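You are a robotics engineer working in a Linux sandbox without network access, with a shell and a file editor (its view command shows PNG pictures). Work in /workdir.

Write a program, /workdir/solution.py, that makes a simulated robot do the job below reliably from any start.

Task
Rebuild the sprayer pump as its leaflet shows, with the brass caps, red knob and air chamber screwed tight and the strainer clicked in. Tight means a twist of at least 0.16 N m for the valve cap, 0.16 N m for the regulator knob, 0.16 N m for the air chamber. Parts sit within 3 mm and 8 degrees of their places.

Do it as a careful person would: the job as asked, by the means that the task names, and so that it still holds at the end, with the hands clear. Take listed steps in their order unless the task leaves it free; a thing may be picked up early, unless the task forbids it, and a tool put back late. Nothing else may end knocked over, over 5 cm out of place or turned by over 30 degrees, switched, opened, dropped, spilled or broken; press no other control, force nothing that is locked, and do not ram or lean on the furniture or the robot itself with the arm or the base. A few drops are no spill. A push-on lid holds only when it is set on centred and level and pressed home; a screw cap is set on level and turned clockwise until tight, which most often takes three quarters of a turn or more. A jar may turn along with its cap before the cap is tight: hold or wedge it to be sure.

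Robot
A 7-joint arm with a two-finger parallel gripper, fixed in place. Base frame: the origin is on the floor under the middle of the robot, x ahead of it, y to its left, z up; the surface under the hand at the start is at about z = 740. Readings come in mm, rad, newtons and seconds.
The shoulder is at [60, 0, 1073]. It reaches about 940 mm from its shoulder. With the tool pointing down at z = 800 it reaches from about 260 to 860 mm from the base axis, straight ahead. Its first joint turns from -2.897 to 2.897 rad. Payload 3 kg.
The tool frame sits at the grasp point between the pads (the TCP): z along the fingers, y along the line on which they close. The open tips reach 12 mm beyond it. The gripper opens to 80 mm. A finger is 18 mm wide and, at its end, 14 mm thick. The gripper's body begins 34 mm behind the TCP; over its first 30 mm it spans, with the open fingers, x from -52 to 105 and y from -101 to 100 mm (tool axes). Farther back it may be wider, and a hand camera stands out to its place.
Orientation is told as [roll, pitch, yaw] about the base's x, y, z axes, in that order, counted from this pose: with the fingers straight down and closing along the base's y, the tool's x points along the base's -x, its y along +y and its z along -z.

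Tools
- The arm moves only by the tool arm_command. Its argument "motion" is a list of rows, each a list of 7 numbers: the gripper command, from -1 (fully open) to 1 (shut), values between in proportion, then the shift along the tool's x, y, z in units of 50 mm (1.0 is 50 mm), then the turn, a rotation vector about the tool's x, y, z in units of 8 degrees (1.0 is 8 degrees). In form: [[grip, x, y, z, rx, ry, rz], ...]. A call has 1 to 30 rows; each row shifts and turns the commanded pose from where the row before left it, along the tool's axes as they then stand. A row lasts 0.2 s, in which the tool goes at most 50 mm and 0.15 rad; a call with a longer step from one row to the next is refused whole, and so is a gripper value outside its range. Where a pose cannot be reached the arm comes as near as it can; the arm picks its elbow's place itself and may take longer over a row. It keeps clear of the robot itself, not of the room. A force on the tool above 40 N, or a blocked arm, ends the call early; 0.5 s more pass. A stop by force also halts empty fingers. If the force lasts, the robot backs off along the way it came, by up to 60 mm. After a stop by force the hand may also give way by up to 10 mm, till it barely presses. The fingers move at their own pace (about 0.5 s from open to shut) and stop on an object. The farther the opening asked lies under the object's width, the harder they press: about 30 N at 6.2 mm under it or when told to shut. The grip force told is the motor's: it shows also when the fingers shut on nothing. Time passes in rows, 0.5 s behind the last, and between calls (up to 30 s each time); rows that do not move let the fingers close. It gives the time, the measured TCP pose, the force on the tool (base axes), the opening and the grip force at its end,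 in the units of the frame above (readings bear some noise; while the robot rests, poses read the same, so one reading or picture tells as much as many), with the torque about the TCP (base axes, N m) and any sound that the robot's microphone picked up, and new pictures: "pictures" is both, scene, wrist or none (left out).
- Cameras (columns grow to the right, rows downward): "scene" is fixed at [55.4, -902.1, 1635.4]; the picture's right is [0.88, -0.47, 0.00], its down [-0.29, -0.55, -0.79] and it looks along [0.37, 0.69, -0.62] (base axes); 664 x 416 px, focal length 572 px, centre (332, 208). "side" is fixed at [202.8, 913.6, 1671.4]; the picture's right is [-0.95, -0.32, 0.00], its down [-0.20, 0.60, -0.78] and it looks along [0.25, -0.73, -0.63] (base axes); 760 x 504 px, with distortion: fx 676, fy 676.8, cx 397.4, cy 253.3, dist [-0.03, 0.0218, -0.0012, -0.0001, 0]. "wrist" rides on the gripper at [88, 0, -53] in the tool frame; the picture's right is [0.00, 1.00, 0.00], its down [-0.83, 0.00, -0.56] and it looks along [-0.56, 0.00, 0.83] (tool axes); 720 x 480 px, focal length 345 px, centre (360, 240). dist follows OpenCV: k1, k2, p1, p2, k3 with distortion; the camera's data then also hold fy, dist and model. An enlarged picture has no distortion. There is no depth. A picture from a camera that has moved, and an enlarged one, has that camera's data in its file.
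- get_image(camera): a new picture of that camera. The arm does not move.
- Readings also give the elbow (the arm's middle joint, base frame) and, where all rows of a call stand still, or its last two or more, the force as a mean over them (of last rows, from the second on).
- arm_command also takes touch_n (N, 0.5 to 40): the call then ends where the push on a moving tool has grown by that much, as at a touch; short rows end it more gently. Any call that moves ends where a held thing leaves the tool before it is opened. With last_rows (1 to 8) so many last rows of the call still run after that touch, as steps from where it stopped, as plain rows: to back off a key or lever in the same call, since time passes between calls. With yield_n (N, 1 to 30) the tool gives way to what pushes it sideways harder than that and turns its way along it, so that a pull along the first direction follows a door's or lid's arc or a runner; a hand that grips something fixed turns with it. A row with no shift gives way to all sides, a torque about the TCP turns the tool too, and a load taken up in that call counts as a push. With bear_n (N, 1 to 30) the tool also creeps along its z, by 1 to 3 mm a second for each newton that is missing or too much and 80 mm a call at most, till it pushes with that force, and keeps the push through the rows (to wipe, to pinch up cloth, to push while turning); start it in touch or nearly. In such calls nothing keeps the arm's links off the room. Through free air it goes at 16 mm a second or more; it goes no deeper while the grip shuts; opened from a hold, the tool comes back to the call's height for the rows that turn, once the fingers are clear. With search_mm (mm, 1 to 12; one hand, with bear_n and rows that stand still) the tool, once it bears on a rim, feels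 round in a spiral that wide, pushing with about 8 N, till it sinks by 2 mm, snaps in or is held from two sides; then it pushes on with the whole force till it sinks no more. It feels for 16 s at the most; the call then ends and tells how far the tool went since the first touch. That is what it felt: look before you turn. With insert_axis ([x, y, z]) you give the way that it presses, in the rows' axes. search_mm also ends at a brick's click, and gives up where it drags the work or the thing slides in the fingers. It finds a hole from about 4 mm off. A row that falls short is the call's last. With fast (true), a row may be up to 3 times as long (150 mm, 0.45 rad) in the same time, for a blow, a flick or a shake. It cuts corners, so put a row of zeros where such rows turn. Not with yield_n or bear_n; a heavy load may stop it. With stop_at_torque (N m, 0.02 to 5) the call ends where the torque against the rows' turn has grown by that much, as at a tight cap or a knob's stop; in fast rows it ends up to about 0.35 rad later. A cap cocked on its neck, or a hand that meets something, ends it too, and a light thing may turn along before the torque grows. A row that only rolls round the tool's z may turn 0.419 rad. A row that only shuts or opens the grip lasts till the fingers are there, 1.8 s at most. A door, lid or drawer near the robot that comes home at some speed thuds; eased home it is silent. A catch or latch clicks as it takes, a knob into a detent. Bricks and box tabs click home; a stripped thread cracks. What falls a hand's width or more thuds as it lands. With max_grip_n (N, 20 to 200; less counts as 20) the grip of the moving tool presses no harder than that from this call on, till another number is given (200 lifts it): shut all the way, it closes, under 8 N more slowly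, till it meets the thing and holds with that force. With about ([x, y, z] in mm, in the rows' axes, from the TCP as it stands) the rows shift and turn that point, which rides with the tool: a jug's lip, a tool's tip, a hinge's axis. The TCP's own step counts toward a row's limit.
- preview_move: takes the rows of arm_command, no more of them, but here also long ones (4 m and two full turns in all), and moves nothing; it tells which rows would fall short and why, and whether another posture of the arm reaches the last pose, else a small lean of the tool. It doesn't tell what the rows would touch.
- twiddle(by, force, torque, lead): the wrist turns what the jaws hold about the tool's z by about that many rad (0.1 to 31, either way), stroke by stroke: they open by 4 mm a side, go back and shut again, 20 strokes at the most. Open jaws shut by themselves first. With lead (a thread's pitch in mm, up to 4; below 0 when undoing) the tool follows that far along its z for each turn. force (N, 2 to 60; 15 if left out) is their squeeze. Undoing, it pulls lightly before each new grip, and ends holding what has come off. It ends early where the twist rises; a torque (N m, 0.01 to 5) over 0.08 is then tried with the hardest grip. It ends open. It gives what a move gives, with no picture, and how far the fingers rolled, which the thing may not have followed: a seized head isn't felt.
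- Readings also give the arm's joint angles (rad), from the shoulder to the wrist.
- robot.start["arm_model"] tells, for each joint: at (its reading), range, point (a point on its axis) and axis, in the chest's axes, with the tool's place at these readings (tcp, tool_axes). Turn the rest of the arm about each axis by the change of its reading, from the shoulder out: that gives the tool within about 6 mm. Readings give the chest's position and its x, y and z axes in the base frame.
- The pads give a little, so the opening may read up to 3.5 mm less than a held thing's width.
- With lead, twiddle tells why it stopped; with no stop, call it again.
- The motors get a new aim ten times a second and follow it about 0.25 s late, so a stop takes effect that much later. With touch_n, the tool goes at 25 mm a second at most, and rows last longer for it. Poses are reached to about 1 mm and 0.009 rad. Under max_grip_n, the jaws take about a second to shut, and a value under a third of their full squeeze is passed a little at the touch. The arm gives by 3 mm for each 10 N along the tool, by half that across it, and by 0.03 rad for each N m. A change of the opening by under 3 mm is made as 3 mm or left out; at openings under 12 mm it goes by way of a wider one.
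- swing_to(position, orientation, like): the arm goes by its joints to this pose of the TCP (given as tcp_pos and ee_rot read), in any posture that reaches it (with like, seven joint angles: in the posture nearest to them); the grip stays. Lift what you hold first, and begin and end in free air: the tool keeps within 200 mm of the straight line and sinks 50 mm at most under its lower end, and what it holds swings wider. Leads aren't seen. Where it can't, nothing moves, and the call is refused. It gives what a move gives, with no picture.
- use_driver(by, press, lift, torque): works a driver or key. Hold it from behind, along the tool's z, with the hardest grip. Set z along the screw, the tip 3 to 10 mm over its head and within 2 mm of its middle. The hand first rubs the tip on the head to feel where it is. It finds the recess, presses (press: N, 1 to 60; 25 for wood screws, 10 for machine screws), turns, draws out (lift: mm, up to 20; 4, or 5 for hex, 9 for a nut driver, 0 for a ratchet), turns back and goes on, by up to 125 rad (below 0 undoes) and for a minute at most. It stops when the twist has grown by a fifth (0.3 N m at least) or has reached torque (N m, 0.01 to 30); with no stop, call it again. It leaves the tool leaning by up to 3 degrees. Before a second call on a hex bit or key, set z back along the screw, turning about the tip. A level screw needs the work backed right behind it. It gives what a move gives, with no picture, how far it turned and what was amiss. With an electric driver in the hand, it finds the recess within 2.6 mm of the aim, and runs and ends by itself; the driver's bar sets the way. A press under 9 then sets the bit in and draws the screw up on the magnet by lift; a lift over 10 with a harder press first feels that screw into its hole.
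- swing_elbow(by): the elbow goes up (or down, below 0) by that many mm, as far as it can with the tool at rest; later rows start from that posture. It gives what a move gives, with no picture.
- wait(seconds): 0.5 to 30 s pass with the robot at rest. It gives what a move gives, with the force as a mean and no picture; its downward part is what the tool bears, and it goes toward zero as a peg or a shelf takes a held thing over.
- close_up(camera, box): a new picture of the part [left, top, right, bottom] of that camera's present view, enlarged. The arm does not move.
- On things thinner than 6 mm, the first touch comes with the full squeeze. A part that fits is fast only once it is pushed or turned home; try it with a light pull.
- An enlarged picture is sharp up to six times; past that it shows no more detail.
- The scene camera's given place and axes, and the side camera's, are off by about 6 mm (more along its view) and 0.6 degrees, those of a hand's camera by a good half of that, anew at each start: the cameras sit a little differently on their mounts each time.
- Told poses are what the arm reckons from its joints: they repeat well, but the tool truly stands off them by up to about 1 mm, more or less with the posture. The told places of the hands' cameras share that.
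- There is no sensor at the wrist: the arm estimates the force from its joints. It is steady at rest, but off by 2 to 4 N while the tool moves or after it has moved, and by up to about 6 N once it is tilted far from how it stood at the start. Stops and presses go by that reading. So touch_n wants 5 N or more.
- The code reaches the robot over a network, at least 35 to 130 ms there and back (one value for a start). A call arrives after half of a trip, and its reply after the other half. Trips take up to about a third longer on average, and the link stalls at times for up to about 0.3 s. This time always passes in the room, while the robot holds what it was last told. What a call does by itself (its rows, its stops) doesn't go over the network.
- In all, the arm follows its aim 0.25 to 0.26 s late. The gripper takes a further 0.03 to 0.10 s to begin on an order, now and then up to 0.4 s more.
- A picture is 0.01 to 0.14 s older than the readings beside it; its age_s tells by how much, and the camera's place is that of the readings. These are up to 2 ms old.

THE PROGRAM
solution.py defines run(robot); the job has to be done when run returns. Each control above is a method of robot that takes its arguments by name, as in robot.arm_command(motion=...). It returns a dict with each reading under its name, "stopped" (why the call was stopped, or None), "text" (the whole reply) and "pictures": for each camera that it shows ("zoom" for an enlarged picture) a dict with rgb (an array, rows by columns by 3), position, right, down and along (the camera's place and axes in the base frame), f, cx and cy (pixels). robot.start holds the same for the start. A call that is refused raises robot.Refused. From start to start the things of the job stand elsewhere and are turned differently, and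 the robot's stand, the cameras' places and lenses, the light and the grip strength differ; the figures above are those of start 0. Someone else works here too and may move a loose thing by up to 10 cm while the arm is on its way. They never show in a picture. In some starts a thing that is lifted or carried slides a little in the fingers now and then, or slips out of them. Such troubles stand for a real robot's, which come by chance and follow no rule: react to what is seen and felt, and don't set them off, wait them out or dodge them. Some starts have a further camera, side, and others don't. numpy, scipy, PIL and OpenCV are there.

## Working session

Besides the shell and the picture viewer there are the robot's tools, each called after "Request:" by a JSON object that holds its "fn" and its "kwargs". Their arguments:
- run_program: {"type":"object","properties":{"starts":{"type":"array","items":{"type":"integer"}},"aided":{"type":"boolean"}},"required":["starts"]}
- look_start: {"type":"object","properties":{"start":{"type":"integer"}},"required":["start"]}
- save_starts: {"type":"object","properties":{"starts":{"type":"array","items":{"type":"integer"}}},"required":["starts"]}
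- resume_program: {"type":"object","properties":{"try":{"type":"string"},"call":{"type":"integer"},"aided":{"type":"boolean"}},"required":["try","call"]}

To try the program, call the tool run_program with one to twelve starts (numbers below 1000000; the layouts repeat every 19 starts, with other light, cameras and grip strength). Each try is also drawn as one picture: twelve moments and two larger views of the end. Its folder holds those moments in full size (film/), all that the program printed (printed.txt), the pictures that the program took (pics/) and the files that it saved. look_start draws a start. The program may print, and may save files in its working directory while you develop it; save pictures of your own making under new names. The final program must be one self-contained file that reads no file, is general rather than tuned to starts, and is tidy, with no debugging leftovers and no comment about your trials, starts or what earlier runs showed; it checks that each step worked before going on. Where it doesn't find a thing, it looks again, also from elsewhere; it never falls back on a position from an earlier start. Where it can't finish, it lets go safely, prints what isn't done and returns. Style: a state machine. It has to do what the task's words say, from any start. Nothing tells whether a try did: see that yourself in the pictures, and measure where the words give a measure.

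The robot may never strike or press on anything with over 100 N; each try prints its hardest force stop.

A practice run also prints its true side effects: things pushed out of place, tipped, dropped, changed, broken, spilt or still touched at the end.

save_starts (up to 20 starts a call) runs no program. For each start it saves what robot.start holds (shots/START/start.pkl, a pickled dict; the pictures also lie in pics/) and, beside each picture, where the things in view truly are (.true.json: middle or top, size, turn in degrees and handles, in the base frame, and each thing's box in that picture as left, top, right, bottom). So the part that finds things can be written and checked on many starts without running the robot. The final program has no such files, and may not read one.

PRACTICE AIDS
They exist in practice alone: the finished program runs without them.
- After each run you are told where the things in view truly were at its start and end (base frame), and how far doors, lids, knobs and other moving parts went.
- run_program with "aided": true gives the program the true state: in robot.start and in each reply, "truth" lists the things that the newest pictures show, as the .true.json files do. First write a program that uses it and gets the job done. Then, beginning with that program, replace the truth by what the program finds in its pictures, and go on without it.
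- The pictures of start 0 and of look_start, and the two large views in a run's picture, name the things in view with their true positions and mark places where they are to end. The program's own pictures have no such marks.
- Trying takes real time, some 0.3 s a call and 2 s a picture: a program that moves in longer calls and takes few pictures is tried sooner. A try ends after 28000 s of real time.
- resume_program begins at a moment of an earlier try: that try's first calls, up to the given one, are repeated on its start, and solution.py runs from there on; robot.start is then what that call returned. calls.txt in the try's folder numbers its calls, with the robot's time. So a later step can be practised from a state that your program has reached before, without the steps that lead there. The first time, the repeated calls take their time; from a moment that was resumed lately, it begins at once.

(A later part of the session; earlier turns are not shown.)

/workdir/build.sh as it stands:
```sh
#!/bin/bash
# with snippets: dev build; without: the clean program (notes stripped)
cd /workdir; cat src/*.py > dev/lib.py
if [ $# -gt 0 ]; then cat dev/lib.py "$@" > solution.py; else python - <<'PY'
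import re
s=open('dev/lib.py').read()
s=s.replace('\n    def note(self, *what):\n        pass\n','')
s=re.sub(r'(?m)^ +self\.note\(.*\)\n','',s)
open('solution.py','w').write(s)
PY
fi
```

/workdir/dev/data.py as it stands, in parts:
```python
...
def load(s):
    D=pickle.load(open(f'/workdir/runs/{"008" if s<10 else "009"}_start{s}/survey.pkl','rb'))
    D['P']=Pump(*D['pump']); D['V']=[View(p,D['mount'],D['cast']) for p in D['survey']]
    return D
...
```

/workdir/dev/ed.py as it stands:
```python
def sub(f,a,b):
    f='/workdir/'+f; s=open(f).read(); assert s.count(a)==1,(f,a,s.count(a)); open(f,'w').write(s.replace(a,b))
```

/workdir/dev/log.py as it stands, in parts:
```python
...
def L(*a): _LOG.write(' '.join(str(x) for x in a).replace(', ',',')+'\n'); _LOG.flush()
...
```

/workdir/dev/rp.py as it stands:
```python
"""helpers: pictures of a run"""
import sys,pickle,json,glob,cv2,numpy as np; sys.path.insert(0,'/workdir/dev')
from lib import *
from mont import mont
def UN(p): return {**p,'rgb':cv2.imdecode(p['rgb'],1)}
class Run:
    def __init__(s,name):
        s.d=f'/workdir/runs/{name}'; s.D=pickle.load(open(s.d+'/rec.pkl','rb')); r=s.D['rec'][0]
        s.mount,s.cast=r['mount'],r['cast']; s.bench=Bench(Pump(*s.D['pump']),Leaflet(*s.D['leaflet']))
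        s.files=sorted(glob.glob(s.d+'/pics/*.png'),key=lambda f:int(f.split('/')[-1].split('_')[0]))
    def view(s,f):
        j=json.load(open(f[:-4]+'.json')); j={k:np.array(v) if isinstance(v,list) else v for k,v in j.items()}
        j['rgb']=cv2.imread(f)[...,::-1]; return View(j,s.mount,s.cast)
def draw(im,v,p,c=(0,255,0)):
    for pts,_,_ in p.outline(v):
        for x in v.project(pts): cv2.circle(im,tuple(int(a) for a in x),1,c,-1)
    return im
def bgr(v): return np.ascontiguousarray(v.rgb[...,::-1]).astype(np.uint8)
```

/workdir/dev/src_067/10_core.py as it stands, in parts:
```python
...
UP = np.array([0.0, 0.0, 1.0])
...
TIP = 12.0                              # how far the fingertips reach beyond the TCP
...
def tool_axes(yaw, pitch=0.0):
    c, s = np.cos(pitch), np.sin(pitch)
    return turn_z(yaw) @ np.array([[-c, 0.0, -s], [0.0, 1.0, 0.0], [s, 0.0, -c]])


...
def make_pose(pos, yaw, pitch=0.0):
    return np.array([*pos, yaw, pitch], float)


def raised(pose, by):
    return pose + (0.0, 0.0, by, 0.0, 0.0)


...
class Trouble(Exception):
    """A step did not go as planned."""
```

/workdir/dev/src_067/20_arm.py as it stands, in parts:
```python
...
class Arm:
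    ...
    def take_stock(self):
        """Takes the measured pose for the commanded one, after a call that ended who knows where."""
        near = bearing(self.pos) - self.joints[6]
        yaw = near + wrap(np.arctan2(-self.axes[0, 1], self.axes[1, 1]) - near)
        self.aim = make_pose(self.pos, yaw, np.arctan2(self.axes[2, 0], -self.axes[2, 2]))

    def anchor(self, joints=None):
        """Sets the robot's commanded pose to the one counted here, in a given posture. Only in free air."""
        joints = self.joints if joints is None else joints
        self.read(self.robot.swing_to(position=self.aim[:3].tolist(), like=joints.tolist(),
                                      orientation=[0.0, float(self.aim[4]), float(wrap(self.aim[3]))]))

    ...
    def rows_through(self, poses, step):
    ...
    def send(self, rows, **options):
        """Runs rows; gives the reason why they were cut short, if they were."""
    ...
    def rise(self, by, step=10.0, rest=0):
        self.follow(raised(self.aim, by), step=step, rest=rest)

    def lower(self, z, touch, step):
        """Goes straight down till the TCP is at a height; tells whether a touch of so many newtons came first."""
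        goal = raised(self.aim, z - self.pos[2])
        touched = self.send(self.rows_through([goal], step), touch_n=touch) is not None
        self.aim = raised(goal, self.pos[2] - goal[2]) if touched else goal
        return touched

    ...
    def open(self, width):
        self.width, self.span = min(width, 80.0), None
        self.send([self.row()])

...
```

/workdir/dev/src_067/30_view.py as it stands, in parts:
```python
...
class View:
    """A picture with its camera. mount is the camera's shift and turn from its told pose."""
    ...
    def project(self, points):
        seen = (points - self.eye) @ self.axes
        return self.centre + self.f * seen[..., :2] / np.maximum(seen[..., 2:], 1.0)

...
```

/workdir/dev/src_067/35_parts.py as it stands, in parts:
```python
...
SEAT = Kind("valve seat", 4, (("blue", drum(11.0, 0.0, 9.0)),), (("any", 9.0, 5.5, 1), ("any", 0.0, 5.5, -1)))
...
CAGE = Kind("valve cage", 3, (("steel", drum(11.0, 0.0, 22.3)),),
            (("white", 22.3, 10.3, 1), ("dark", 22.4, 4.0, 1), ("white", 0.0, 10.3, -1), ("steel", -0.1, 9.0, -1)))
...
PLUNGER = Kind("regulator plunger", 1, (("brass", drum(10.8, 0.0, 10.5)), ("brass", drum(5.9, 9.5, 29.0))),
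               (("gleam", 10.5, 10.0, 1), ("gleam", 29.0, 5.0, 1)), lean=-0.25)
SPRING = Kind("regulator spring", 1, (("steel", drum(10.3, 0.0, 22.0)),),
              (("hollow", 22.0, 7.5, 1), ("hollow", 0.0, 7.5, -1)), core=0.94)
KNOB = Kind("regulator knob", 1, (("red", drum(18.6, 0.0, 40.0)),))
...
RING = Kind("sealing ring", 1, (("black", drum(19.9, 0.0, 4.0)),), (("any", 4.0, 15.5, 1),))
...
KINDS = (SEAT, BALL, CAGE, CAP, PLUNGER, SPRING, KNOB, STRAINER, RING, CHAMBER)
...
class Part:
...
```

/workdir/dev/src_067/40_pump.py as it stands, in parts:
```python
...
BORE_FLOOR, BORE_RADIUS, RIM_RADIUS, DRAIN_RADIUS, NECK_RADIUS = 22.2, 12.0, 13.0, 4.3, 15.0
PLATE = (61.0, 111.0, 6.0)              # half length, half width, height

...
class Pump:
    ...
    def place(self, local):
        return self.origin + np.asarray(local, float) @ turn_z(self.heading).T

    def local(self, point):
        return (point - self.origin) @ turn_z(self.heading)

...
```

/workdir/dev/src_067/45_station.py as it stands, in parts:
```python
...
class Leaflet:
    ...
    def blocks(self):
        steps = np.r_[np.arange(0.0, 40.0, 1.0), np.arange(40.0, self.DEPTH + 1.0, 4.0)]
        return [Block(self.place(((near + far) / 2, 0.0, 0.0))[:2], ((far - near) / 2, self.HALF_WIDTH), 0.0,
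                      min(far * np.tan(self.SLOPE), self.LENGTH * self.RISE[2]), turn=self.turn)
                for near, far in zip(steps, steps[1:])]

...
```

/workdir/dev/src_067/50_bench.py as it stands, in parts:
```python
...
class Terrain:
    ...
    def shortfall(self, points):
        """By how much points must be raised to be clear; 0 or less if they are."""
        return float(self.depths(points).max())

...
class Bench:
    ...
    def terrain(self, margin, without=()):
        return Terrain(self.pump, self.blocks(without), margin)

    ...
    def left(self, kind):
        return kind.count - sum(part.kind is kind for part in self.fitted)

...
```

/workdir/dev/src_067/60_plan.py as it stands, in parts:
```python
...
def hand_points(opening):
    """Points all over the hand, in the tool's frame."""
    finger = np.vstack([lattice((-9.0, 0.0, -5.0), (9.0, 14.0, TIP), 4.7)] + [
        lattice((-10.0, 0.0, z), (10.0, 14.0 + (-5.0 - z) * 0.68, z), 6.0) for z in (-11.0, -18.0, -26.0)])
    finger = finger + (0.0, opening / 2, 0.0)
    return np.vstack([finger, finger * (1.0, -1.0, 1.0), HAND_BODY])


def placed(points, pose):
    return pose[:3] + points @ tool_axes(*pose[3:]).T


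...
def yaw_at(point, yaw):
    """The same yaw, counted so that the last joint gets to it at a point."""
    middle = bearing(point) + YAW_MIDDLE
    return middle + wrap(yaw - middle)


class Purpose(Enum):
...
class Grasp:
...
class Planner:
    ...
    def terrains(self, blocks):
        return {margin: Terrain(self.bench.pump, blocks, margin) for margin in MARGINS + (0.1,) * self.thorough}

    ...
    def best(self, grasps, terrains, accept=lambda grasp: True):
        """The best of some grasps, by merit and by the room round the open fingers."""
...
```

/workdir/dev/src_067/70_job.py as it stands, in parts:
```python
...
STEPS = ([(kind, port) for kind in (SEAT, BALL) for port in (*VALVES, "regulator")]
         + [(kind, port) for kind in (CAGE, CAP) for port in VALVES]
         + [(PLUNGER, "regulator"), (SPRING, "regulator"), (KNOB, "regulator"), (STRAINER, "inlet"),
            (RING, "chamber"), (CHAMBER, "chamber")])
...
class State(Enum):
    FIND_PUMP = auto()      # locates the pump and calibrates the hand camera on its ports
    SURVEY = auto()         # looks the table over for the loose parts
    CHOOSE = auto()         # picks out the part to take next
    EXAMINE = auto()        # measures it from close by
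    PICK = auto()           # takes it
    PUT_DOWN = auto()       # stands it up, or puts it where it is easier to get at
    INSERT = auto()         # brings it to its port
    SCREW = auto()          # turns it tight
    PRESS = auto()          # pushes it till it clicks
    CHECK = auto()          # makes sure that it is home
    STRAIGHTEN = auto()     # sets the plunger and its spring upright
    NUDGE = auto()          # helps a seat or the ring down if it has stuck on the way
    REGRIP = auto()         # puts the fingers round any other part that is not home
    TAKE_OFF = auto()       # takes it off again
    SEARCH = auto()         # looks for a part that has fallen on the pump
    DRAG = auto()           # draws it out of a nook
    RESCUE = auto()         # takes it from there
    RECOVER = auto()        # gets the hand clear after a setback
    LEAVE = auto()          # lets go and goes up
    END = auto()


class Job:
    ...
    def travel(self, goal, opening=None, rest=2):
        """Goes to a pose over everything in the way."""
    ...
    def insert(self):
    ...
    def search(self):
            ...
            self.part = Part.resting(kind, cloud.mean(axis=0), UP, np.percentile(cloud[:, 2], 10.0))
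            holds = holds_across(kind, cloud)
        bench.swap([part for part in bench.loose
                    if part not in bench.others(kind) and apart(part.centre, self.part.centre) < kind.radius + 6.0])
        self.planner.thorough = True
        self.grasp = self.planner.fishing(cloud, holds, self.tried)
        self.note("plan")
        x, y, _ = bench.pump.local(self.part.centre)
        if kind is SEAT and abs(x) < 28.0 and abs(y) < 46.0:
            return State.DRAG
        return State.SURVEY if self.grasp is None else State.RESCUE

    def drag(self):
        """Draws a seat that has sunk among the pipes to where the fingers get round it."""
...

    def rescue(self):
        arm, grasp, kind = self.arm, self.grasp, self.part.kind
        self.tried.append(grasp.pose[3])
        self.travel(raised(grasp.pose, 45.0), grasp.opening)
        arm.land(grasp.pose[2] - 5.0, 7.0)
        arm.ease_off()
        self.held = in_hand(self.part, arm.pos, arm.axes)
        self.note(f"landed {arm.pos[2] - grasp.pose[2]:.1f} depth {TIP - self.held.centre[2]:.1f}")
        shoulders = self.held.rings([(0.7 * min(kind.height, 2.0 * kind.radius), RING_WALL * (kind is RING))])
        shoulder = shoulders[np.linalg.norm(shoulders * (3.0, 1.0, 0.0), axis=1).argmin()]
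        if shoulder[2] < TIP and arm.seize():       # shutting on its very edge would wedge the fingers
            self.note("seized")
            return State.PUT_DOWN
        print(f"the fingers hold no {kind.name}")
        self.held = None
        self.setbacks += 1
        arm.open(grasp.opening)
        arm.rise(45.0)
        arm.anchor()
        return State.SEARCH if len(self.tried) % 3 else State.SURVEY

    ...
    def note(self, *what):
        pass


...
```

```bash
cd /workdir && sed -n '/^11[5-9] /p' runs/067_start111/trace.txt | cut -c1-130; sed -n '/^11[89] /p;/^12[01] /p' runs/067_start113/trace.txt | cut -c1-130;  sed -n '/^5[7-9] /p;/^60 /p' runs/067_start110/trace.txt | cut -c1-130; sed -n '/def fishing/,/def turning/p' src/60_plan.py; sed -n '1,/^class Leaflet/p' src/45_station.py | grep -v '^$'; sed -n 12,40p src/60_plan.py; python - <<'E'
import sys; sys.path.insert(0,'dev')
from rp import *
r=Run('067_start105'); S=pickle.load(open(r.d+'/search.pkl','rb'))[0]
ims=[]
for p in S['pics']:
    v=View(UN(p),S['mount'],S['cast']); x,y=v.project(np.array([654,61,771.])).astype(int)
    ims.append(cv2.resize(np.pad(bgr(v),((100,100),(100,100),(0,0)))[y:y+200,x:x+200],(400,400),interpolation=cv2.INTER_CUBIC))
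cv2.imwrite('dev/m.png',np.hstack(ims))
E
```

```text
115 172.9 arm_command [] [698.9,11.9,832.8] [0.003,0.002,-0.075] o18.4 g0.0 F[0.5,-0.5,-0.5] T[0.13,0.09,-0.2] j[0.4,0.65,-0.41,1.
116 174.5 arm_command [] [697.9,12.5,832.7] [0.003,0.002,-0.075] o0.0 g26.8 F[0.9,-0.2,-0.5] T[0.08,0.13,-0.18] j[0.4,0.65,-0.41,1
117 177.0 arm_command ['touch_n'] [698.8,11.8,825.2] [0.002,0.002,-0.075] o0.0 g27.2 F[2.1,-0.8,0.4] T[0.14,0.23,-0.15] j[0.4,0.66
118 178.4 arm_command [] [698.5,11.8,825.2] [0.002,0.0,-0.075] o0.0 g0.2 F[0.4,-1.6,2.3] T[0.15,0.16,-0.09] j[0.4,0.66,-0.4,1.85,0
119 179.4 arm_command [] [698.1,12.2,839.3] [0.002,0.0,-0.073] o0.0 g0.0 F[0.0,-1.0,0.0] T[0.0,-0.02,-0.09] j[0.4,0.63,-0.41,1.86,
118 175.0 arm_command [] [698.7,-38.0,832.6] [0.004,-0.002,0.544] o0.0 g19.9 F[0.7,-1.2,0.5] T[0.22,0.17,0.07] j[-0.17,0.61,0.12,1
119 177.4 arm_command ['touch_n'] [699.1,-39.2,825.5] [0.004,-0.002,0.544] o0.0 g19.7 F[3.0,-1.0,0.0] T[0.02,0.29,0.19] j[-0.17,0.
120 178.5 arm_command [] [698.8,-39.1,825.8] [0.004,-0.002,0.544] o0.0 g0.1 F[1.9,-0.1,-1.1] T[0.04,0.3,-0.16] j[-0.17,0.62,0.12,1
121 179.5 arm_command [] [698.5,-39.3,840.3] [0.002,-0.002,0.544] o0.0 g0.1 F[1.5,-1.1,-2.1] T[0.24,0.18,-0.1] j[-0.18,0.59,0.12,1
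57 96.3 arm_command [] [698.7,11.4,813.5] [0.002,-0.002,0.277] o20.5 g32.6 F[0.3,-0.2,1.3] T[0.07,-0.16,0.03] j[0.3,0.66,-0.29,1.8
58 97.3 arm_command [] [699.5,12.3,813.5] [0.002,-0.002,0.277] o20.5 g32.4 F[0.3,-0.4,2.1] T[0.02,-0.17,-0.04] j[0.3,0.66,-0.29,1.
59 99.3 arm_command ['touch_n'] [698.9,11.8,807.6] [0.0,-0.002,0.277] o20.5 g32.1 F[0.0,-0.7,1.5] T[0.09,-0.21,0.06] j[0.29,0.67,-
60 100.3 arm_command [] [698.9,11.8,807.6] [0.0,-0.002,0.276] o20.5 g32.3 F[-1.9,-0.7,5.7] T[0.05,-0.18,0.04] j[0.29,0.68,-0.29,1.
    def fishing(self, cloud, holds, tried):
        """The best grasp by one of some holds on a cloud of points: a deep one, at a yaw not yet tried."""
        terrains, grasps = self.terrains(self.bench.blocks()), []
        for hold, pitch in product(holds, PITCHES[:-2]):
            axes, repeats = tool_axes(hold.yaw, pitch), sum(abs(np.sin(hold.yaw - old)) < 0.35 for old in tried)
            comfort = hold.merit - 0.4 * abs(hold.yaw - bearing(hold.point)) - 3.0 * abs(pitch) - 4.0 * repeats
            for aside, depth in product((0.0, -3.0, 3.0, -7.0, 7.0), (-1.5, 0.5, 4.0, 8.0, 13.0)):
                pose = make_pose(hold.point + axes @ (aside, 0.0, depth - TIP), hold.yaw, pitch)
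                x, y, z = ((cloud - pose[:3]) @ axes).T
                under_fingers = np.mean((abs(x) < 9.5) & (abs(abs(y) - hold.width / 2 - 9.0) < 7.0) & (z < TIP + 2.0))
                merit = comfort + 5.0 * np.log(depth + 2.5) - 0.4 * abs(aside) - 300.0 * under_fingers
                grasps.append(Grasp(Purpose.SHIFT, pose, hold.least, merit, hold.width))

        def can_shut(grasp):
            points = np.vstack([hand_points(round(width)) for width in (grasp.span, (grasp.span + grasp.opening) / 2)])
            return terrains[min(terrains)].shortfall(placed(points, grasp.pose)) <= 0

        return self.best(grasps, terrains, can_shut)

    def dragging(self, part, goal):
        """The best way to set the shut fingertips on the top of a part, to draw it towards a goal."""
        top = part.at(part.kind.height + 2.0) + UP * TIP
        way, yaw = unit(at_height(goal - top, 0.0)), yaw_at(top, self.bench.pump.heading)
        return self.best([Grasp(Purpose.SHIFT, make_pose(top + way * ahead, yaw), 0.0, -ahead, 0.0)
                          for ahead in np.arange(2.0, 13.0, 2.0)], self.terrains(self.bench.blocks()))

    def turning(self, part, comfort):
# --------------------------------------------------------------------------------- the station
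@dataclass
class Block:
    """An upright prism with rounded corners that stands on the table; in the pump's frame."""
    middle: tuple
    half: tuple             # half length and width, without the rounding
    rounding: float
    top: float
    colours: tuple = ()     # the colours of parts that cannot be told from it
    turn: float = 0.0
    def points(self, margin=0.0):
        ring = circle(24) @ turn_z(np.pi / 24)
        ring = np.sign(ring) * (*self.half, 0.0) + ring * (self.rounding + margin)
        ring = ring @ turn_z(self.turn).T + (*self.middle, 0.0)
        return np.vstack([ring, ring + UP * self.top])
    def holds(self, spot, margin=0.0):
        return np.all(abs((spot[:2] - self.middle) @ turn_z(self.turn)[:2, :2]) < np.add(self.half, margin))
GREYS = ("steel", "white", "dark", "black", "mesh", "gleam", "hollow")
METALS = GREYS + ("brass", "yellow")
COLOURS = METALS + ("blue", "green", "red")
RED_PLATE = Block((0.0, 0.0), PLATE[:2], 0.0, PLATE[2], ("red",))
RING_BAR = Block((16.0, -175.0), (22.0, 8.5), 0.0, 15.0)
RACK = Block((-15.0, 237.0), (13.0, 88.0), 0.0, 12.0)
FIXTURES = [RED_PLATE, RING_BAR, RACK,
            Block((16.0, -175.0), (22.0, 22.0), 0.0, 4.0),              # the foot of the ring's stand
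            Block((0.0, 0.0), (45.0, 85.0), 4.0, 21.0, METALS),         # the pump's body
            Block((-34.0, -103.0), (1.0, 15.0), 8.0, 26.0, METALS)]     # its outlet
FIXTURES += [Block((x, 0.0), half, radius, top, METALS * (top == 28.0))     # its round pipes
             for x, half in ((-34.0, (0.0, 64.0)), (34.0, (0.0, 72.0)), (0.0, (34.0, 0.0)))
             for radius, top in ((8.5, 24.5), (6.8, 28.0), (4.0, 31.0))]
FIXTURES += [Block((x, y), (0.0, 0.0), 6.0, 10.0, GREYS) for x in (-52.0, 52.0) for y in (-101.0, 101.0)]
FIXTURES += [Block((x, y), (0.0, 0.0), radius, top, METALS) for x, y, rim in PORTS.values()
             for radius, top in ((20.0, 36.0), (NECK_RADIUS + 0.5, rim))]
TABLE_AREA = ((-418.0, -560.0), (370.0, 438.0))
# What stands at the neighbouring places of the bench, and the wall behind it.
OTHER_JOBS = [Block((10.0, -660.0), (105.0, 205.0), 0.0, 35.0, COLOURS),
              Block((270.0, -700.0), (120.0, 215.0), 0.0, 270.0, COLOURS),
              Block((0.0, 700.0), (400.0, 220.0), 0.0, 50.0), Block((0.0, 850.0), (400.0, 220.0), 0.0, 150.0),
              Block((270.0, 780.0), (120.0, 215.0), 0.0, 270.0), Block((875.0, 0.0), (500.0, 2000.0), 0.0, 2000.0)]
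@dataclass
class Leaflet:
STANDS_FROM = {SEAT: 0.8, CAGE: 0.45, CAP: 0.6, PLUNGER: 0.6, SPRING: 0.45, KNOB: 0.35, STRAINER: 0.08, CHAMBER: 0.08}
LIES_FROM = {CAGE: 0.45, CAP: 0.3, KNOB: 0.45}
MARGINS = (7.0, 4.5, 2.5, 1.0)
PITCHES = np.arange(-5, 12) * 0.1
PAD_SPOTS = np.array([(0.0, 0.0, 1.0), (0.0, 0.0, 7.0), (-5.0, 0.0, 8.5), (3.0, 0.0, 9.5), (6.0, 0.0, 9.5)])
HAND_BODY = np.vstack([lattice((-32.0, -102.0, -100.0), (32.0, 102.0, -34.0), 13.0),
                       lattice((-25.0, -32.0, -40.0), (25.0, 25.0, 4.0), 12.0) @ CAMERA_AXES.T + CAMERA_AT,
                       lattice((32.0, -15.0, -110.0), (80.0, 15.0, -68.0), 15.0),
                       lattice((-52.0, -40.0, -110.0), (-32.0, 40.0, -44.0), 13.0)])


@lru_cache(maxsize=64)
def hand_points(opening):
    """Points all over the hand, in the tool's frame."""
    finger = np.vstack([lattice((-9.0, 0.0, -5.0), (9.0, 14.0, TIP), 4.7)] + [
        lattice((-10.0, 0.0, z), (10.0, 14.0 + (-5.0 - z) * 0.68, z), 6.0) for z in (-11.0, -18.0, -26.0)])
    finger = finger + (0.0, opening / 2, 0.0)
    return np.vstack([finger, finger * (1.0, -1.0, 1.0), HAND_BODY])


def placed(points, pose):
    return pose[:3] + points @ tool_axes(*pose[3:]).T


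def lowest_tip(pitch):
    """How far the fingertips reach below the TCP."""
    return TIP * np.cos(pitch) + 9.0 * abs(np.sin(pitch))
```

View /workdir/dev/m.png

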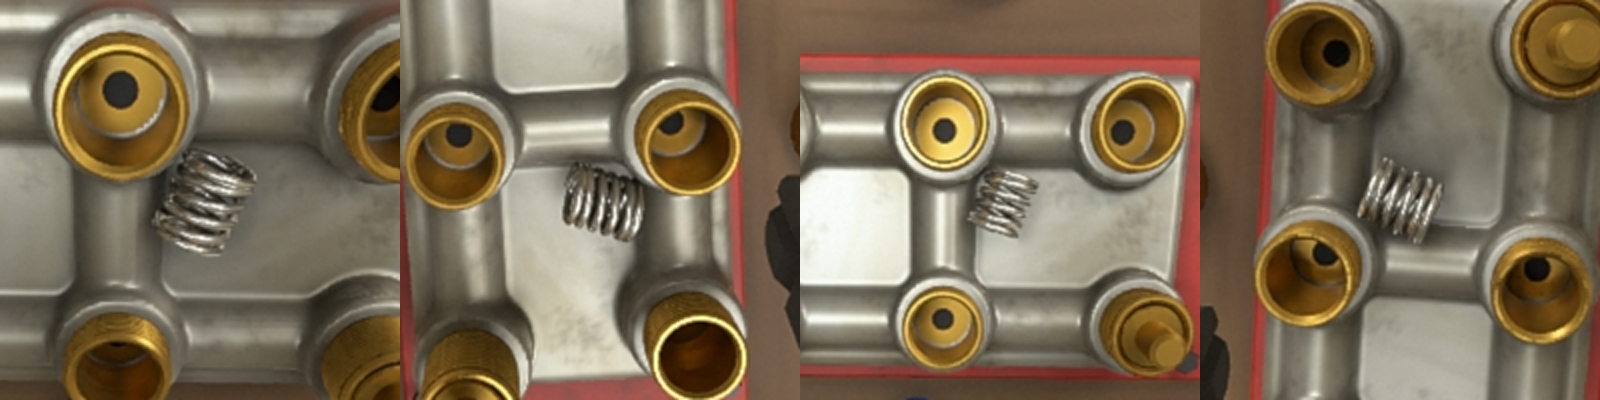

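```bash
cd /workdir && cat dev/deck.py | cut -c1-250; python - <<'E'
import sys; sys.path.insert(0,'dev')
from ed import sub
J='src/70_job.py'
sub(J,'''    DRAG = auto()           # draws it out of a nook
''','''    DRAG = auto()           # draws a seat out of a nook
    SHOVE = auto()          # pushes a taller part out of one
''')
sub(J,'''        if kind is SEAT and abs(x) < 28.0 and abs(y) < 46.0:
            return State.DRAG
''','''        if kind is SEAT and abs(x) < 28.0 and abs(y) < 46.0:
            return State.DRAG
        if kind is not RING and abs(x) < 22.0 and 12.0 < abs(y) < 38.0 and (self.grasp is None or len(self.tried) % 2):
            return State.SHOVE
''')
sub(J,'''    def rescue(self):
''','''    def shove(self):
        """Pushes a part away from the cross pipe, with the shut fingertips just over that."""
        arm, pump = self.arm, self.bench.pump
        side = np.sign(pump.local(self.part.centre)[1])
        stance = self.planner.shoving(side)
        if stance is None:
            raise Trouble(f"there is no room for the fingertips behind the {self.part.kind.name}")
        self.setbacks += 1
        self.travel(raised(stance.pose, 45.0), 0.0)
        if not arm.lower(stance.pose[2], 7.0, 2.0):
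            arm.send(arm.rows_through([arm.aim + (*pump.place((0.0, 34.0 * side, 0.0)) - pump.origin, 0.0, 0.0)], 1.5),
                     touch_n=10.0)
            arm.take_stock()
        self.note("shoved")
        arm.rise(45.0, step=5.0)
        arm.anchor()
        return State.SEARCH

    def rescue(self):
''')
sub('src/60_plan.py','''    def turning(self, part, comfort):
''','''    def shoving(self, side):
        """The best way to set the shut fingertips over the pump's cross pipe, to push along the deck to one side."""
        pump = self.bench.pump
        pos = pump.place((0.0, -12.0 * side, PIPE_TOP + 1.5 + TIP))
        return self.best([Grasp(Purpose.SHIFT, make_pose(pos, yaw_at(pos, pump.heading + turn)), 0.0, -abs(turn), 0.0)
                          for turn in (0.0, -0.3, 0.3, np.pi)], self.terrains(self.bench.blocks()))

    def turning(self, part, comfort):
''')
sub('src/45_station.py','(6.8, 28.0), (4.0, 31.0))]','(6.8, 28.0), (4.0, PIPE_TOP))]')
sub('src/40_pump.py','PLATE = (61.0','PIPE_TOP = 31.0\nPLATE = (61.0')
E
```

```text
# ---- test: leave the seats on the deck among the pipes; stop after the seats
def setup(job):
    rng=np.random.default_rng(job.seed); insert=job.insert; done=set(); job.todo[4:]=[]
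    def f():
        key=job.todo[0]; arm=job.arm
        if key not in done:
            done.add(key); pump=job.bench.pump
            spot=pump.place((rng.uniform(-19,19),rng.uniform(17,45)*rng.choice([-1,1]),0))
            pose=make_pose(spot+UP*(TIP+40),yaw_at(spot,pump.heading+np.pi/2*0))
            job.travel(raised(pose,40)); arm.lower(pose[2],6.0,3.0); arm.open(arm.opening+8); arm.rise(50)
            L(f'INJECT #{job.robot.n}',key[0].name,R(pump.local(arm.pos),0))
            raise Trouble('the part has slipped out of the fingers')
        return insert()
    job.insert=f
```

```bash
cd /workdir && cat > dev/deck2.py <<'E'

# ---- test: let cage, plunger and spring fall on their sides into the nooks of the deck
def setup(job):
    rng=np.random.default_rng(job.seed); insert=job.insert; left={CAGE:2,PLUNGER:2,SPRING:2}
    job.todo=[s for s in STEPS if s[1] in ('regulator','valve 2') and s[0] is not KNOB]
    def f():
        key=job.todo[0]; arm=job.arm
        if left.get(key[0]):
            left[key[0]]-=1; pump=job.bench.pump; job.setbacks=0; job.tried=[]
            spot=pump.place((rng.uniform(-10,10),rng.uniform(19,28)*rng.choice([-1,1]),0))
            yaw=yaw_at(spot,pump.heading+rng.choice([0,0,0.5,1.57,-0.7])); pitch=0.95 if abs(yaw-pump.heading)<1 else 0.8
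            pose=make_pose(spot+UP*38-tool_axes(yaw,pitch)@job.held.centre,yaw,pitch)
            pose=raised(pose,max(job.bench.terrain(1.0).shortfall(placed(hand_points(round(arm.opening+6)),pose)),0))
            job.travel(raised(pose,30)); arm.lower(pose[2],6.0,3.0); arm.open(arm.opening+6); arm.rise(50); arm.aim[4]=0; arm.anchor()
            L(f'INJECT #{job.robot.n}',key[0].name)
            raise Trouble('the part has slipped out of the fingers')
        return insert()
    job.insert=f
_print=lambda *a: None
E
./build.sh dev/log.py dev/deck2.py
```

```text
(no output)
```

Request:
{"fn": "run_program", "kwargs": {"starts": [105,104,107,108], "aided": true}}

```text
start 105: the program ran to its end; ended at 1533 s after 886 calls; force stops 0; side effects: none; picture: runs/068_start105/film.png
truly, at the start (base frame, mm): valve seat middle [576.0, -104.0, 744.0], turned 134.0 degrees; valve ball middle [602.0, 264.0, 748.0], turned 155.0 degrees; valve seat middle [775.0, 399.0, 744.0], turned 8.0 degrees; valve ball middle [725.0, 399.0, 748.0], turned 130.0 degrees; valve seat middle [746.0, 29.0, 744.0], turned 107.0 degrees; valve ball middle [447.0, 100.0, 748.0], turned 162.0 degrees; valve seat middle [419.0, 221.0, 744.0], turned -169.0 degrees; valve ball middle [496.0, 229.0, 748.0], turned 174.0 degrees; valve cage middle [542.0, 361.0, 751.0], turned -151.0 degrees; valve cage middle [528.0, 167.0, 751.0], turned -71.0 degrees; valve cage middle [432.0, 296.0, 751.0], turned -74.0 degrees; regulator plunger middle [731.0, 315.0, 754.0], turned -87.0 degrees; regulator spring middle [489.0, 102.0, 751.0], turned 85.0 degrees; sealing ring middle [680.0, -135.0, 757.0], turned -90.0 degrees; valve cap middle [565.0, 54.0, 751.0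], turned 172.0 degrees; valve cap middle [494.0, -70.0, 751.0], turned 98.0 degrees
truly, at the end (base frame, mm): valve seat middle [698.0, 112.0, 766.0], turned 136.0 degrees; valve ball middle [602.0, 264.0, 748.0], turned 155.0 degrees; valve seat middle [775.0, 399.0, 744.0], turned 8.0 degrees; valve ball middle [698.0, 112.0, 776.0], turned 129.0 degrees; valve seat middle [746.0, 29.0, 744.0], turned 107.0 degrees; valve ball middle [447.0, 100.0, 748.0], turned 162.0 degrees; valve seat middle [630.0, 40.0, 766.0], turned 180.0 degrees; valve ball middle [630.0, 40.0, 776.0], turned 41.0 degrees; valve cage middle [630.0, 41.0, 782.0], turned -154.0 degrees; valve cage middle [479.0, 161.0, 751.0], turned -70.0 degrees; valve cage middle [404.0, 311.0, 751.0], turned -70.0 degrees; regulator plunger middle [697.0, 112.0, 798.0], turned 1.0 degrees; regulator spring middle [557.0, 12.0, 750.0], turned -174.0 degrees; sealing ring middle [680.0, -135.0, 757.0], turned -90.0 degrees; valve cap middle [630.0, 40.0, 786.0], turned 170.0 degrees; valve cap middle [494.0, -70.0, 751.0], turned 98.0 degrees

start 104: the program ran to its end; ended at 1711 s after 996 calls; force stops 0; side effects: none; picture: runs/068_start104/film.png
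truly, at the start (base frame, mm): valve seat middle [517.0, 47.0, 744.0], turned 36.0 degrees; valve ball middle [600.0, 219.0, 748.0], turned -32.0 degrees; valve seat middle [777.0, 178.0, 744.0], turned -72.0 degrees; valve ball middle [688.0, 200.0, 748.0], turned 124.0 degrees; valve seat middle [700.0, 185.0, 744.0], turned 165.0 degrees; valve ball middle [562.0, -101.0, 748.0], turned 1.0 degrees; valve seat middle [482.0, -120.0, 744.0], turned -73.0 degrees; valve ball middle [764.0, -12.0, 748.0], turned -3.0 degrees; valve cage middle [637.0, 281.0, 751.0], turned -172.0 degrees; valve cage middle [566.0, 50.0, 751.0], turned 14.0 degrees; valve cage middle [736.0, 113.0, 751.0], turned -85.0 degrees; regulator plunger middle [563.0, -34.0, 754.0], turned -175.0 degrees; regulator spring middle [711.0, 240.0, 751.0], turned -6.0 degrees; sealing ring middle [680.0, -285.0, 757.0], turned -90.0 degrees; valve cap middle [767.0, -191.0, 751.0], turned 101.0 degrees; valve cap middle [583.0, -276.0, 751.0], turned 117.0 degrees
truly, at the end (base frame, mm): valve seat middle [517.0, 47.0, 744.0], turned 36.0 degrees; valve ball middle [600.0, 219.0, 748.0], turned -32.0 degrees; valve seat middle [630.0, -110.0, 766.0], turned -84.0 degrees; valve ball middle [688.0, 200.0, 748.0], turned 124.0 degrees; valve seat middle [700.0, 185.0, 744.0], turned 165.0 degrees; valve ball middle [630.0, -110.0, 776.0], turned 167.0 degrees; valve seat middle [698.0, -38.0, 766.0], turned -82.0 degrees; valve ball middle [698.0, -38.0, 776.0], turned -59.0 degrees; valve cage middle [631.0, -110.0, 782.0], turned -179.0 degrees; valve cage middle [554.0, -88.0, 751.0], turned -50.0 degrees; valve cage middle [500.0, -112.0, 751.0], turned -131.0 degrees; regulator plunger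 middle [699.0, -38.0, 798.0], turned 20.0 degrees; regulator spring middle [504.0, -15.0, 750.0], turned 93.0 degrees; sealing ring middle [680.0, -285.0, 757.0], turned -90.0 degrees; valve cap middle [630.0, -110.0, 786.0], turned 105.0 degrees; valve cap middle [583.0, -276.0, 751.0], turned 117.0 degrees

start 107: the program ran to its end; ended at 1173 s after 715 calls; force stops 2, the hardest at 54 N; side effects: none; picture: runs/068_start107/film.png
truly, at the start (base frame, mm): valve seat middle [584.0, 111.0, 744.0], turned 57.0 degrees; valve ball middle [597.0, 209.0, 748.0], turned 127.0 degrees; valve seat middle [594.0, 460.0, 744.0], turned 70.0 degrees; valve ball middle [492.0, 342.0, 748.0], turned -88.0 degrees; valve seat middle [578.0, 390.0, 744.0], turned 144.0 degrees; valve ball middle [539.0, 411.0, 748.0], turned 99.0 degrees; valve seat middle [642.0, 460.0, 744.0], turned 83.0 degrees; valve ball middle [495.0, 381.0, 748.0], turned -155.0 degrees; valve cage middle [580.0, 283.0, 751.0], turned -131.0 degrees; valve cage middle [778.0, 256.0, 751.0], turned -148.0 degrees; valve cage middle [760.0, 43.0, 751.0], turned 120.0 degrees; regulator plunger middle [776.0, 206.0, 754.0], turned -75.0 degrees; regulator spring middle [665.0, 213.0, 751.0], turned 15.0 degrees; sealing ring middle [680.0, -85.0, 757.0], turned -90.0 degrees; valve cap middle [669.0, -283.0, 751.0], turned -75.0 degrees; valve cap middle [525.0, 77.0, 751.0], turned -23.0 degrees
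truly, at the end (base frame, mm): valve seat middle [584.0, 111.0, 744.0], turned 57.0 degrees; valve ball middle [597.0, 209.0, 748.0], turned 127.0 degrees; valve seat middle [698.0, 162.0, 766.0], turned 61.0 degrees; valve ball middle [698.0, 162.0, 776.0], turned -94.0 degrees; valve seat middle [578.0, 390.0, 744.0], turned 144.0 degrees; valve ball middle [539.0, 411.0, 748.0], turned 99.0 degrees; valve seat middle [630.0, 90.0, 766.0], turned 81.0 degrees; valve ball middle [630.0, 90.0, 776.0], turned -68.0 degrees; valve cage middle [693.0, -34.0, 751.0], turned 91.0 degrees; valve cage middle [778.0, 256.0, 751.0], turned -148.0 degrees; valve cage middle [630.0, 90.0, 782.0], turned 115.0 degrees; regulator plunger middle [699.0, 162.0, 798.0], turned 179.0 degrees; regulator spring middle [699.0, 162.0, 805.0], turned -138.0 degrees; sealing ring middle [680.0, -85.0, 757.0], turned -90.0 degrees; valve cap middle [669.0, -283.0, 751.0], turned -75.0 degrees; valve cap middle [630.0, 90.0, 786.0], turned -23.0 degrees

start 108: the program ran to its end; ended at 1557 s after 917 calls; force stops 0; side effects: none; picture: runs/068_start108/film.png
truly, at the start (base frame, mm): valve seat middle [537.0, -218.0, 744.0], turned -120.0 degrees; valve ball middle [777.0, -370.0, 748.0], turned 141.0 degrees; valve seat middle [394.0, -409.0, 744.0], turned -113.0 degrees; valve ball middle [583.0, -127.0, 748.0], turned 42.0 degrees; valve seat middle [687.0, -368.0, 744.0], turned -95.0 degrees; valve ball middle [619.0, -490.0, 748.0], turned -168.0 degrees; valve seat middle [343.0, -248.0, 744.0], turned -180.0 degrees; valve ball middle [591.0, -387.0, 748.0], turned 104.0 degrees; valve cage middle [469.0, -610.0, 751.0], turned 104.0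 degrees; valve cage middle [702.0, -153.0, 751.0], turned 167.0 degrees; valve cage middle [651.0, -449.0, 751.0], turned -7.0 degrees; regulator plunger middle [574.0, -503.0, 754.0], turned 128.0 degrees; regulator spring middle [715.0, -418.0, 751.0], turned 127.0 degrees; sealing ring middle [350.0, -612.0, 757.0], turned -135.0 degrees; valve cap middle [331.0, -357.0, 751.0], turned -178.0 degrees; valve cap middle [263.0, -490.0, 751.0], turned -95.0 degrees
truly, at the end (base frame, mm): valve seat middle [537.0, -218.0, 744.0], turned -120.0 degrees; valve ball middle [777.0, -370.0, 748.0], turned 141.0 degrees; valve seat middle [394.0, -409.0, 744.0], turned -113.0 degrees; valve ball middle [438.0, -452.0, 776.0], turned 35.0 degrees; valve seat middle [438.0, -452.0, 766.0], turned -96.0 degrees; valve ball middle [538.0, -450.0, 776.0], turned -177.0 degrees; valve seat middle [538.0, -450.0, 766.0], turned 177.0 degrees; valve ball middle [591.0, -387.0, 748.0], turned 104.0 degrees; valve cage middle [469.0, -610.0, 751.0], turned 104.0 degrees; valve cage middle [488.0, -120.0, 751.0], turned 164.0 degrees; valve cage middle [439.0, -452.0, 782.0], turned -20.0 degrees; regulator plunger middle [538.0, -449.0, 798.0], turned -130.0 degrees; regulator spring middle [432.0, -348.0, 750.0], turned 52.0 degrees; sealing ring middle [350.0, -612.0, 757.0], turned -135.0 degrees; valve cap middle [438.0, -453.0, 786.0], turned -174.0 degrees; valve cap middle [263.0, -490.0, 751.0], turned -95.0 degrees
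```

```bash
cd /workdir; for d in runs/068*; do echo $d; grep -h 'INJECT\|!!\|^END\|search\|plan\|shoved\|seized\|landed\|limit' $d/log.txt | grep -v "insert: the part has sl\|not at its port" | sed 's/^[0-9]*s #[0-9]* [a-z]* //; s/ F\[.*//' | cut -c1-100 | head -42 | tr '\n' ';' | sed 's/INJECT/\nINJECT/g'; echo; done
```

```text
runs/068_start104

INJECT #175 valve cage;search (3309,[-14,34,29]) truth[([-11,34,32],90)];plan NONE;shoved z786.5 o0.0;search (3517,[-11,41,29]) truth[([-10,42,32],90)];plan at[-4.0,41.0,37.0] y-0.0 p0.0 w10 o29;landed 7.7 depth -3.8 z784.5 o29.5;seized z804.6 o28.5;
INJECT #244 valve cage;search (3130,[15,28,27]) truth[([-110,22,11],90),([11,32,32],89)];plan NONE;shoved z783.8 o0.0;search (3417,[15,45,29]) truth[([-110,22,11],90),([11,48,32],90)];plan at[8.0,46.0,37.0] y0.2 p0.0 w10 o29;landed -3.3 depth 7.5 z773.1 o29.2;seized z793.1 o28.0;
INJECT #409 regulator plunger;search (3448,[1,17,31]) truth[([1,20,38],46)];plan at[1.0,18.0,45.0] y-0.1 p0.0 w10 o31;landed -1.3 depth 2.2 z783.3 o30.8;seized z803.2 o20.8;
INJECT #463 regulator plunger;search (2398,[-6,-48,28]) truth[([-6,-50,35],0)];plan at[1.0,-49.0,36.0] y-0.0 p0.0 w8 o29;landed -2.5 depth 10.7 z773.3 o28.5;seized z793.5 o20.5;
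INJECT #554 regulator spring;search (3690,[-8,40,29]) truth[([-7,40,31],90)];plan at[-1.0,40.0,40.0] y-0.0 p0.0 w10 o29;landed -5.0 depth 5.4 z775.1 o29.5;seized z794.6 o22.0;!! 604 insert: there is no free way;!! 674 the regulator spring is not where it was;search None truth[([-160,95,10],90)];!! 726 choose: no regulator spring is in sight;search None truth[([-160,95,10],90)];!! 817 choose: no regulator spring is in sight;search None truth[([-160,95,10],90)];!! 876 choose: no regulator spring is in sight;search None truth[([-160,95,10],90)];!! 935 choose: no regulator spring is in sight;search None truth[([-160,95,10],90)];
runs/068_start105
!! 176 insert: there is no free way;!! 197 insert: there is no free way;!! 317 insert: there is no free way;
INJECT #342 regulator plunger;search (3034,[8,59,30]) truth[([11,57,30],105)];plan at[1.0,59.0,38.0] y0.1 p0.0 w9 o35;landed -4.1 depth 12.3 z773.2 o35.5;seized z792.9 o21.8;!! 420 the regulator plunger is not where it was;
INJECT #478 regulator spring;search (3649,[7,-19,30]) truth[([6,-18,35],64)];plan NONE;shoved z783.4 o0.0;search (3964,[7,-46,29]) truth[([6,-46,31],90)];plan at[4.0,-45.0,37.0] y-0.1 p0.0 w10 o32;landed -3.4 depth 7.3 z773.2 o32.0;seized z792.1 o22.0;!! 619 the regulator spring is not where it was;search None truth[([-107,-28,10],90)];!! 668 choose: no regulator spring is in sight;search None truth[([-107,-28,10],90)];!! 727 choose: no regulator spring is in sight;search None truth[([-107,-28,10],90)];!! 786 choose: no regulator spring is in sight;search None truth[([-107,-28,10],90)];!! 845 choose: no regulator spring is in sight;search None truth[([-107,-28,10],90)];END 1;
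runs/068_start107
!! 171 insert: there is no free way;
INJECT #196 valve cage;
INJECT #328 regulator plunger;search (3357,[4,-26,30]) truth[([7,-26,30],105)];plan at[4.0,-25.0,44.0] y0.0 p0.0 w8 o25;landed -1.0 depth 2.5 z783.0 o24.8;seized z802.6 o21.2;!! 409 the regulator plunger is not where it was;  #430 swing_to the force on the tool passed its limit at 54 N (the readings are from after the stop;
INJECT #430 regulator plunger;search (3288,[2,-36,28]) truth[([4,-37,30],105)];plan at[2.0,-35.0,42.0] y-0.2 p0.0 w8 o26;landed -1.0 depth 4.4 z781.1 o25.6;seized z800.7 o20.5;!! 518 the regulator plunger is not where it was;  #546 arm_command stopped in row 9: the force on the tool passed its limit at 40 N (the readings ar;!! 562 insert: there is no free way;!! 586 insert: it found no way there; nothing moved;search (4545,[1,20,29]) truth[([-1,23,31],90)];plan NONE;shoved z784.2 o0.0;search (4169,[-3,48,29]) truth[([-4,51,31],90)];plan at[-3.0,49.0,37.0] y-0.0 p-0.1 w10 o30;landed -2.9 depth 8.2 z774.0 o29.5;seized z793.5 o28.1;END 0;
runs/068_start108
!! 166 insert: there is no free way;!! 191 insert: there is no free way;!! 300 insert: there is no free way;!! 322 insert: there is no free way;!! 380 insert: there is no free way;
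INJECT #406 regulator spring;search (3457,[-2,-28,28]) truth[([-2,-29,30],90)];plan at[-6.0,-26.0,43.0] y-0.6 p0.2 w8 o24;landed -1.0 depth 0.5 z782.6 o24.0;seized z803.1 o18.9;!! 597 insert: the regulator spring does not go in;!! 714 insert: the regulator spring does not go in;!! 747 insert: the regulator spring does not go in;!! 797 choose: no regulator spring is in sight;search None truth[([-112,70,9],90)];!! 856 choose: no regulator spring is in sight;search None truth[([-112,70,9],90)];!! 915 choose: no regulator spring is in sight;END 1;
```

```bash
cd /workdir; for s in 104 105 108; do echo == $s; sed -n '/INJECT.*spring/,$p' runs/068_start$s/log.txt | grep -v "search\|plan\|touch\|not at its\|^  #" | cut -c1-150 | head -$([ $s = 108 ] && echo 34 || echo 10); done; sed -n 75,145p src/50_bench.py; python - <<'E'
import sys; sys.path.insert(0,'dev')
from rp import *
ims=[]
for s in (104,105,108):
    r=Run(f'068_start{s}')
    for x in [x for x in r.D['rec'] if x['what']=='exam' and x['n']>{104:554,105:478,108:406}[s]][:8]:
        v=View(UN(x['pic']),x['mount'],x['cast']); k=[k for k in KINDS if k.name==x['kind']][0]
        im=cv2.resize(draw(bgr(v),v,Part(k,x['centre'],x['axis'])),(360,240)); cv2.putText(im,f"{s} #{x['n']} {x['kind'][-6:]}",(3,18),0,.6,(255,255,255),2); ims.append(im)
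ims+=[ims[0]*0]*(-len(ims)%4)
cv2.imwrite('dev/m.png',np.vstack([np.hstack(ims[i:i+4]) for i in range(0,len(ims),4)]))
E
```

```text
== 104
INJECT #554 regulator spring
!! 554 insert: the part has slipped out of the fingers
996s #576 spring landed -5.0 depth 5.4 z775.1 o29.5 F[0.0,-1.0,1.0]
1001s #579 spring seized z794.6 o22.0 F[0.0,-1.0,0.0]
1006s #583 spring down o22.0 fit[-0.1,-0.2] 0.22 sh0.77 co0.42 truth([-2.8,1.9,-3.7],90)
1021s #594 spring exam axis[0.0,0.0,1.0] m0.42 truth([1.5,0.1,-0.7],90)
1026s #597 spring pre FIT at[554.0,-13.0,751.0] m0.42 y-1.5 p0.0 fit[-0.1,1.6] 0.26 sh1.00 co0.65 truth[1.5,0.1,-0.7]
!! 604 insert: there is no free way
1045s #609 spring down o19.2 fit[0.7,1.4] 0.21 sh0.94 co0.35 truth([-0.9,0.3,0.5],90)
!! 674 the regulator spring is not where it was
== 105
INJECT #478 regulator spring
!! 478 insert: the part has slipped out of the fingers
836s #499 spring shoved z783.4 o0.0 F[-1.0,-0.0,1.0]
877s #518 spring landed -3.4 depth 7.3 z773.2 o32.0 F[-2.0,1.0,2.0]
882s #521 spring seized z792.1 o22.0 F[-1.0,0.0,-0.0]
887s #525 spring down o22.0 fit[-0.1,0.0] 0.00 sh0.77 co0.40 truth([-0.4,0.6,-3.0],90)
!! 619 the regulator spring is not where it was
!! 668 choose: no regulator spring is in sight
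!! 727 choose: no regulator spring is in sight
!! 786 choose: no regulator spring is in sight
== 108
INJECT #406 regulator spring
!! 406 insert: the part has slipped out of the fingers
722s #429 spring landed -1.0 depth 0.5 z782.6 o24.0 F[-3.0,-0.0,2.0]
726s #432 spring seized z803.1 o18.9 F[-1.0,1.0,-1.0]
730s #436 spring down o18.9 fit[-0.8,-0.7] 0.69 sh0.94 co0.67 truth([-0.4,-0.6,-0.7],90)
965s #572 spring exam axis[0.0,0.0,1.0] m0.43 truth([0.9,0.2,-1.7],90)
970s #575 spring pre FIT at[344.0,-438.0,752.0] m0.43 y0.1 p0.0 fit[0.5,2.0] 0.55 sh1.00 co0.73 truth[0.9,0.2,-1.7]
983s #586 spring over o19.2 fit[-0.1,-0.1] 0.20 sh0.44 co0.96 truth([-0.8,0.4,1.9],90)
992s #594 spring in high 18.1 z833.2 o19.2 F[-0.0,2.0,3.0]
1011s #597 spring felt high 17.9 off [2.8 3.5] z833.0 o19.2 F[-2.0,1.0,4.0]
!! 597 insert: the regulator spring does not go in
1017s #602 spring down o19.2 fit[0.4,0.4] 0.86 sh0.75 co0.75 truth([-1.3,0.1,1.8],89)
1173s #694 spring exam axis[0.0,0.0,1.0] m0.41 truth([1.4,0.2,-1.7],90)
1177s #697 spring pre FIT at[433.0,-350.0,752.0] m0.41 y-0.3 p0.0 fit[0.7,2.0] 0.62 sh1.00 co0.79 truth[1.4,0.2,-1.7]
1187s #705 spring over o19.2 fit[0.1,0.1] 0.40 sh0.48 co0.92 truth([-0.4,0.7,1.8],90)
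1194s #711 spring in high 18.6 z833.6 o19.2 F[-4.0,-1.0,4.0]
1213s #714 spring felt high 17.7 off [-5.1 -2.2] z832.7 o19.2 F[-1.0,-0.0,6.0]
!! 714 insert: the regulator spring does not go in
1219s #719 spring down o19.2 fit[0.5,0.5] 0.83 sh0.79 co0.77 truth([-0.4,-0.1,1.2],91)
1227s #726 spring exam axis[0.0,0.0,1.0] m0.43 truth([2.0,0.4,-1.7],90)
1232s #729 spring pre FIT at[432.0,-349.0,752.0] m0.43 y0.1 p0.0 fit[0.6,1.5] 0.39 sh1.00 co0.67 truth[2.0,0.4,-1.7]
1241s #736 spring over o19.2 fit[0.1,0.1] 0.35 sh0.50 co0.92 truth([2.3,-0.1,2.2],90)
1250s #744 spring in high 18.2 z833.5 o19.2 F[-2.0,2.0,3.0]
1270s #747 spring felt high 17.3 off [-2.6  2.4] z832.6 o19.2 F[-2.0,2.0,4.0]
!! 747 insert: the regulator spring does not go in
1275s #752 spring down o19.2 fit[-1.0,-1.1] 0.10 sh0.73 co0.54 truth([2.1,-0.5,1.1],85)
!! 797 choose: no regulator spring is in sight
!! 856 choose: no regulator spring is in sight
!! 915 choose: no regulator spring is in sight
END 1
        sight.hidden |= np.any((spots < TABLE_AREA[0]) | (spots > TABLE_AREA[1]), axis=-1)
        return sight

    def hide_foreground(self, sight, part):
        """Rules out those pixels of a sight in which something may stand in front of a part."""
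        others = [block for other in self.loose + self.fitted if other is not part for block in self.blocks_of(other)]
        eye = sight.view.eye
        for block in FIXTURES + others:
            points = self.pump.place(block.points())
            nearer = np.min((points - part.centre) @ unit(at_height(part.centre - eye, 0.0))) < 0.0
            if nearer and points[:, 2].max() > part.bottom + 2.0 and apart(points.mean(axis=0), part.centre) < 150.0:
                sight.hidden |= sight.covered(points, 1.0)

    def floor_at(self, view, pixel, rise):
        """The height of what a part rests on, if its middle is seen at a pixel and lies so far above that."""
        for block in (RING_BAR, RACK, RED_PLATE):
            floor = self.pump.origin[2] + block.top
            if block.holds(self.pump.local(view.on_plane(pixel, floor + rise)), 3.0):
                return floor
        return self.pump.origin[2]

    def update(self, sight):
        """Takes in what a sight shows of the loose parts: they may be new, moved or gone."""
        self.loose = [part for part in self.loose if sight.shown_share(part) < 0.9 or sight.colour_share(part) > 0.25]
        for part in self.loose:
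            if sight.shown_share(part) < 0.7:
                sight.ignore(part.points())
        for part in find_parts(sight, self):
            if part.match < 0.48 or sight.shown_share(part) < 0.4:
                continue
            part.trust = part.match * sight.shown_share(part) ** 2 * sight.view.scale(part.centre) ** 0.3
            if any(overlap(part, other) and part.trust < 1.15 * other.trust for other in self.refuted):
                continue
            rivals = [other for other in self.loose if overlap(part, other)]
            if all(part.trust > other.trust or sight.colour_share(other) < 0.5 < sight.shown_share(other)
                   for other in rivals):
                self.swap(rivals, [part])

    def swap(self, old, new=()):
        self.loose = [part for part in self.loose if part not in old] + list(new)

    def left(self, kind):
        return kind.count - sum(part.kind is kind for part in self.fitted)

    def unfitted(self):
        return [kind for kind in KINDS if self.left(kind)]

    def stock(self, kind):
        """The loose parts of a kind, as many as there should be, the surest first."""
        parts = [part for part in self.loose if part.kind is kind]
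        return sorted(parts, key=lambda part: -part.trust)[:self.left(kind)]

    def others(self, kind):
        """The loose parts that are surely of another kind."""
        return [part for other in KINDS for part in self.stock(other) if other is not kind and part.trust > 0.5]

    def surplus(self):
        """Things seen only from afar that are one too many of their kind, the surest first."""
        parts = [part for part in self.loose if part not in self.stock(part.kind) and part.trust < CLOSE_TRUST]
        return sorted(parts, key=lambda part: -part.trust)

    def missing(self):
        return [kind for kind in KINDS if len(self.stock(kind)) < self.left(kind)]


def overlap(a, b):
    """Whether two parts would stand in each other, so that they must be one thing."""
    spines = [np.array([part.at(height) for height in np.linspace(0.25, 0.75, 4) * part.kind.height])[:, :2]
              for part in (a, b)]
    gap = np.linalg.norm(spines[0][:, None] - spines[1], axis=-1).min()
    return gap < 0.6 * sum(min(max(r for _, r in profile) for _, profile in part.kind.pieces) for part in (a, b))
```

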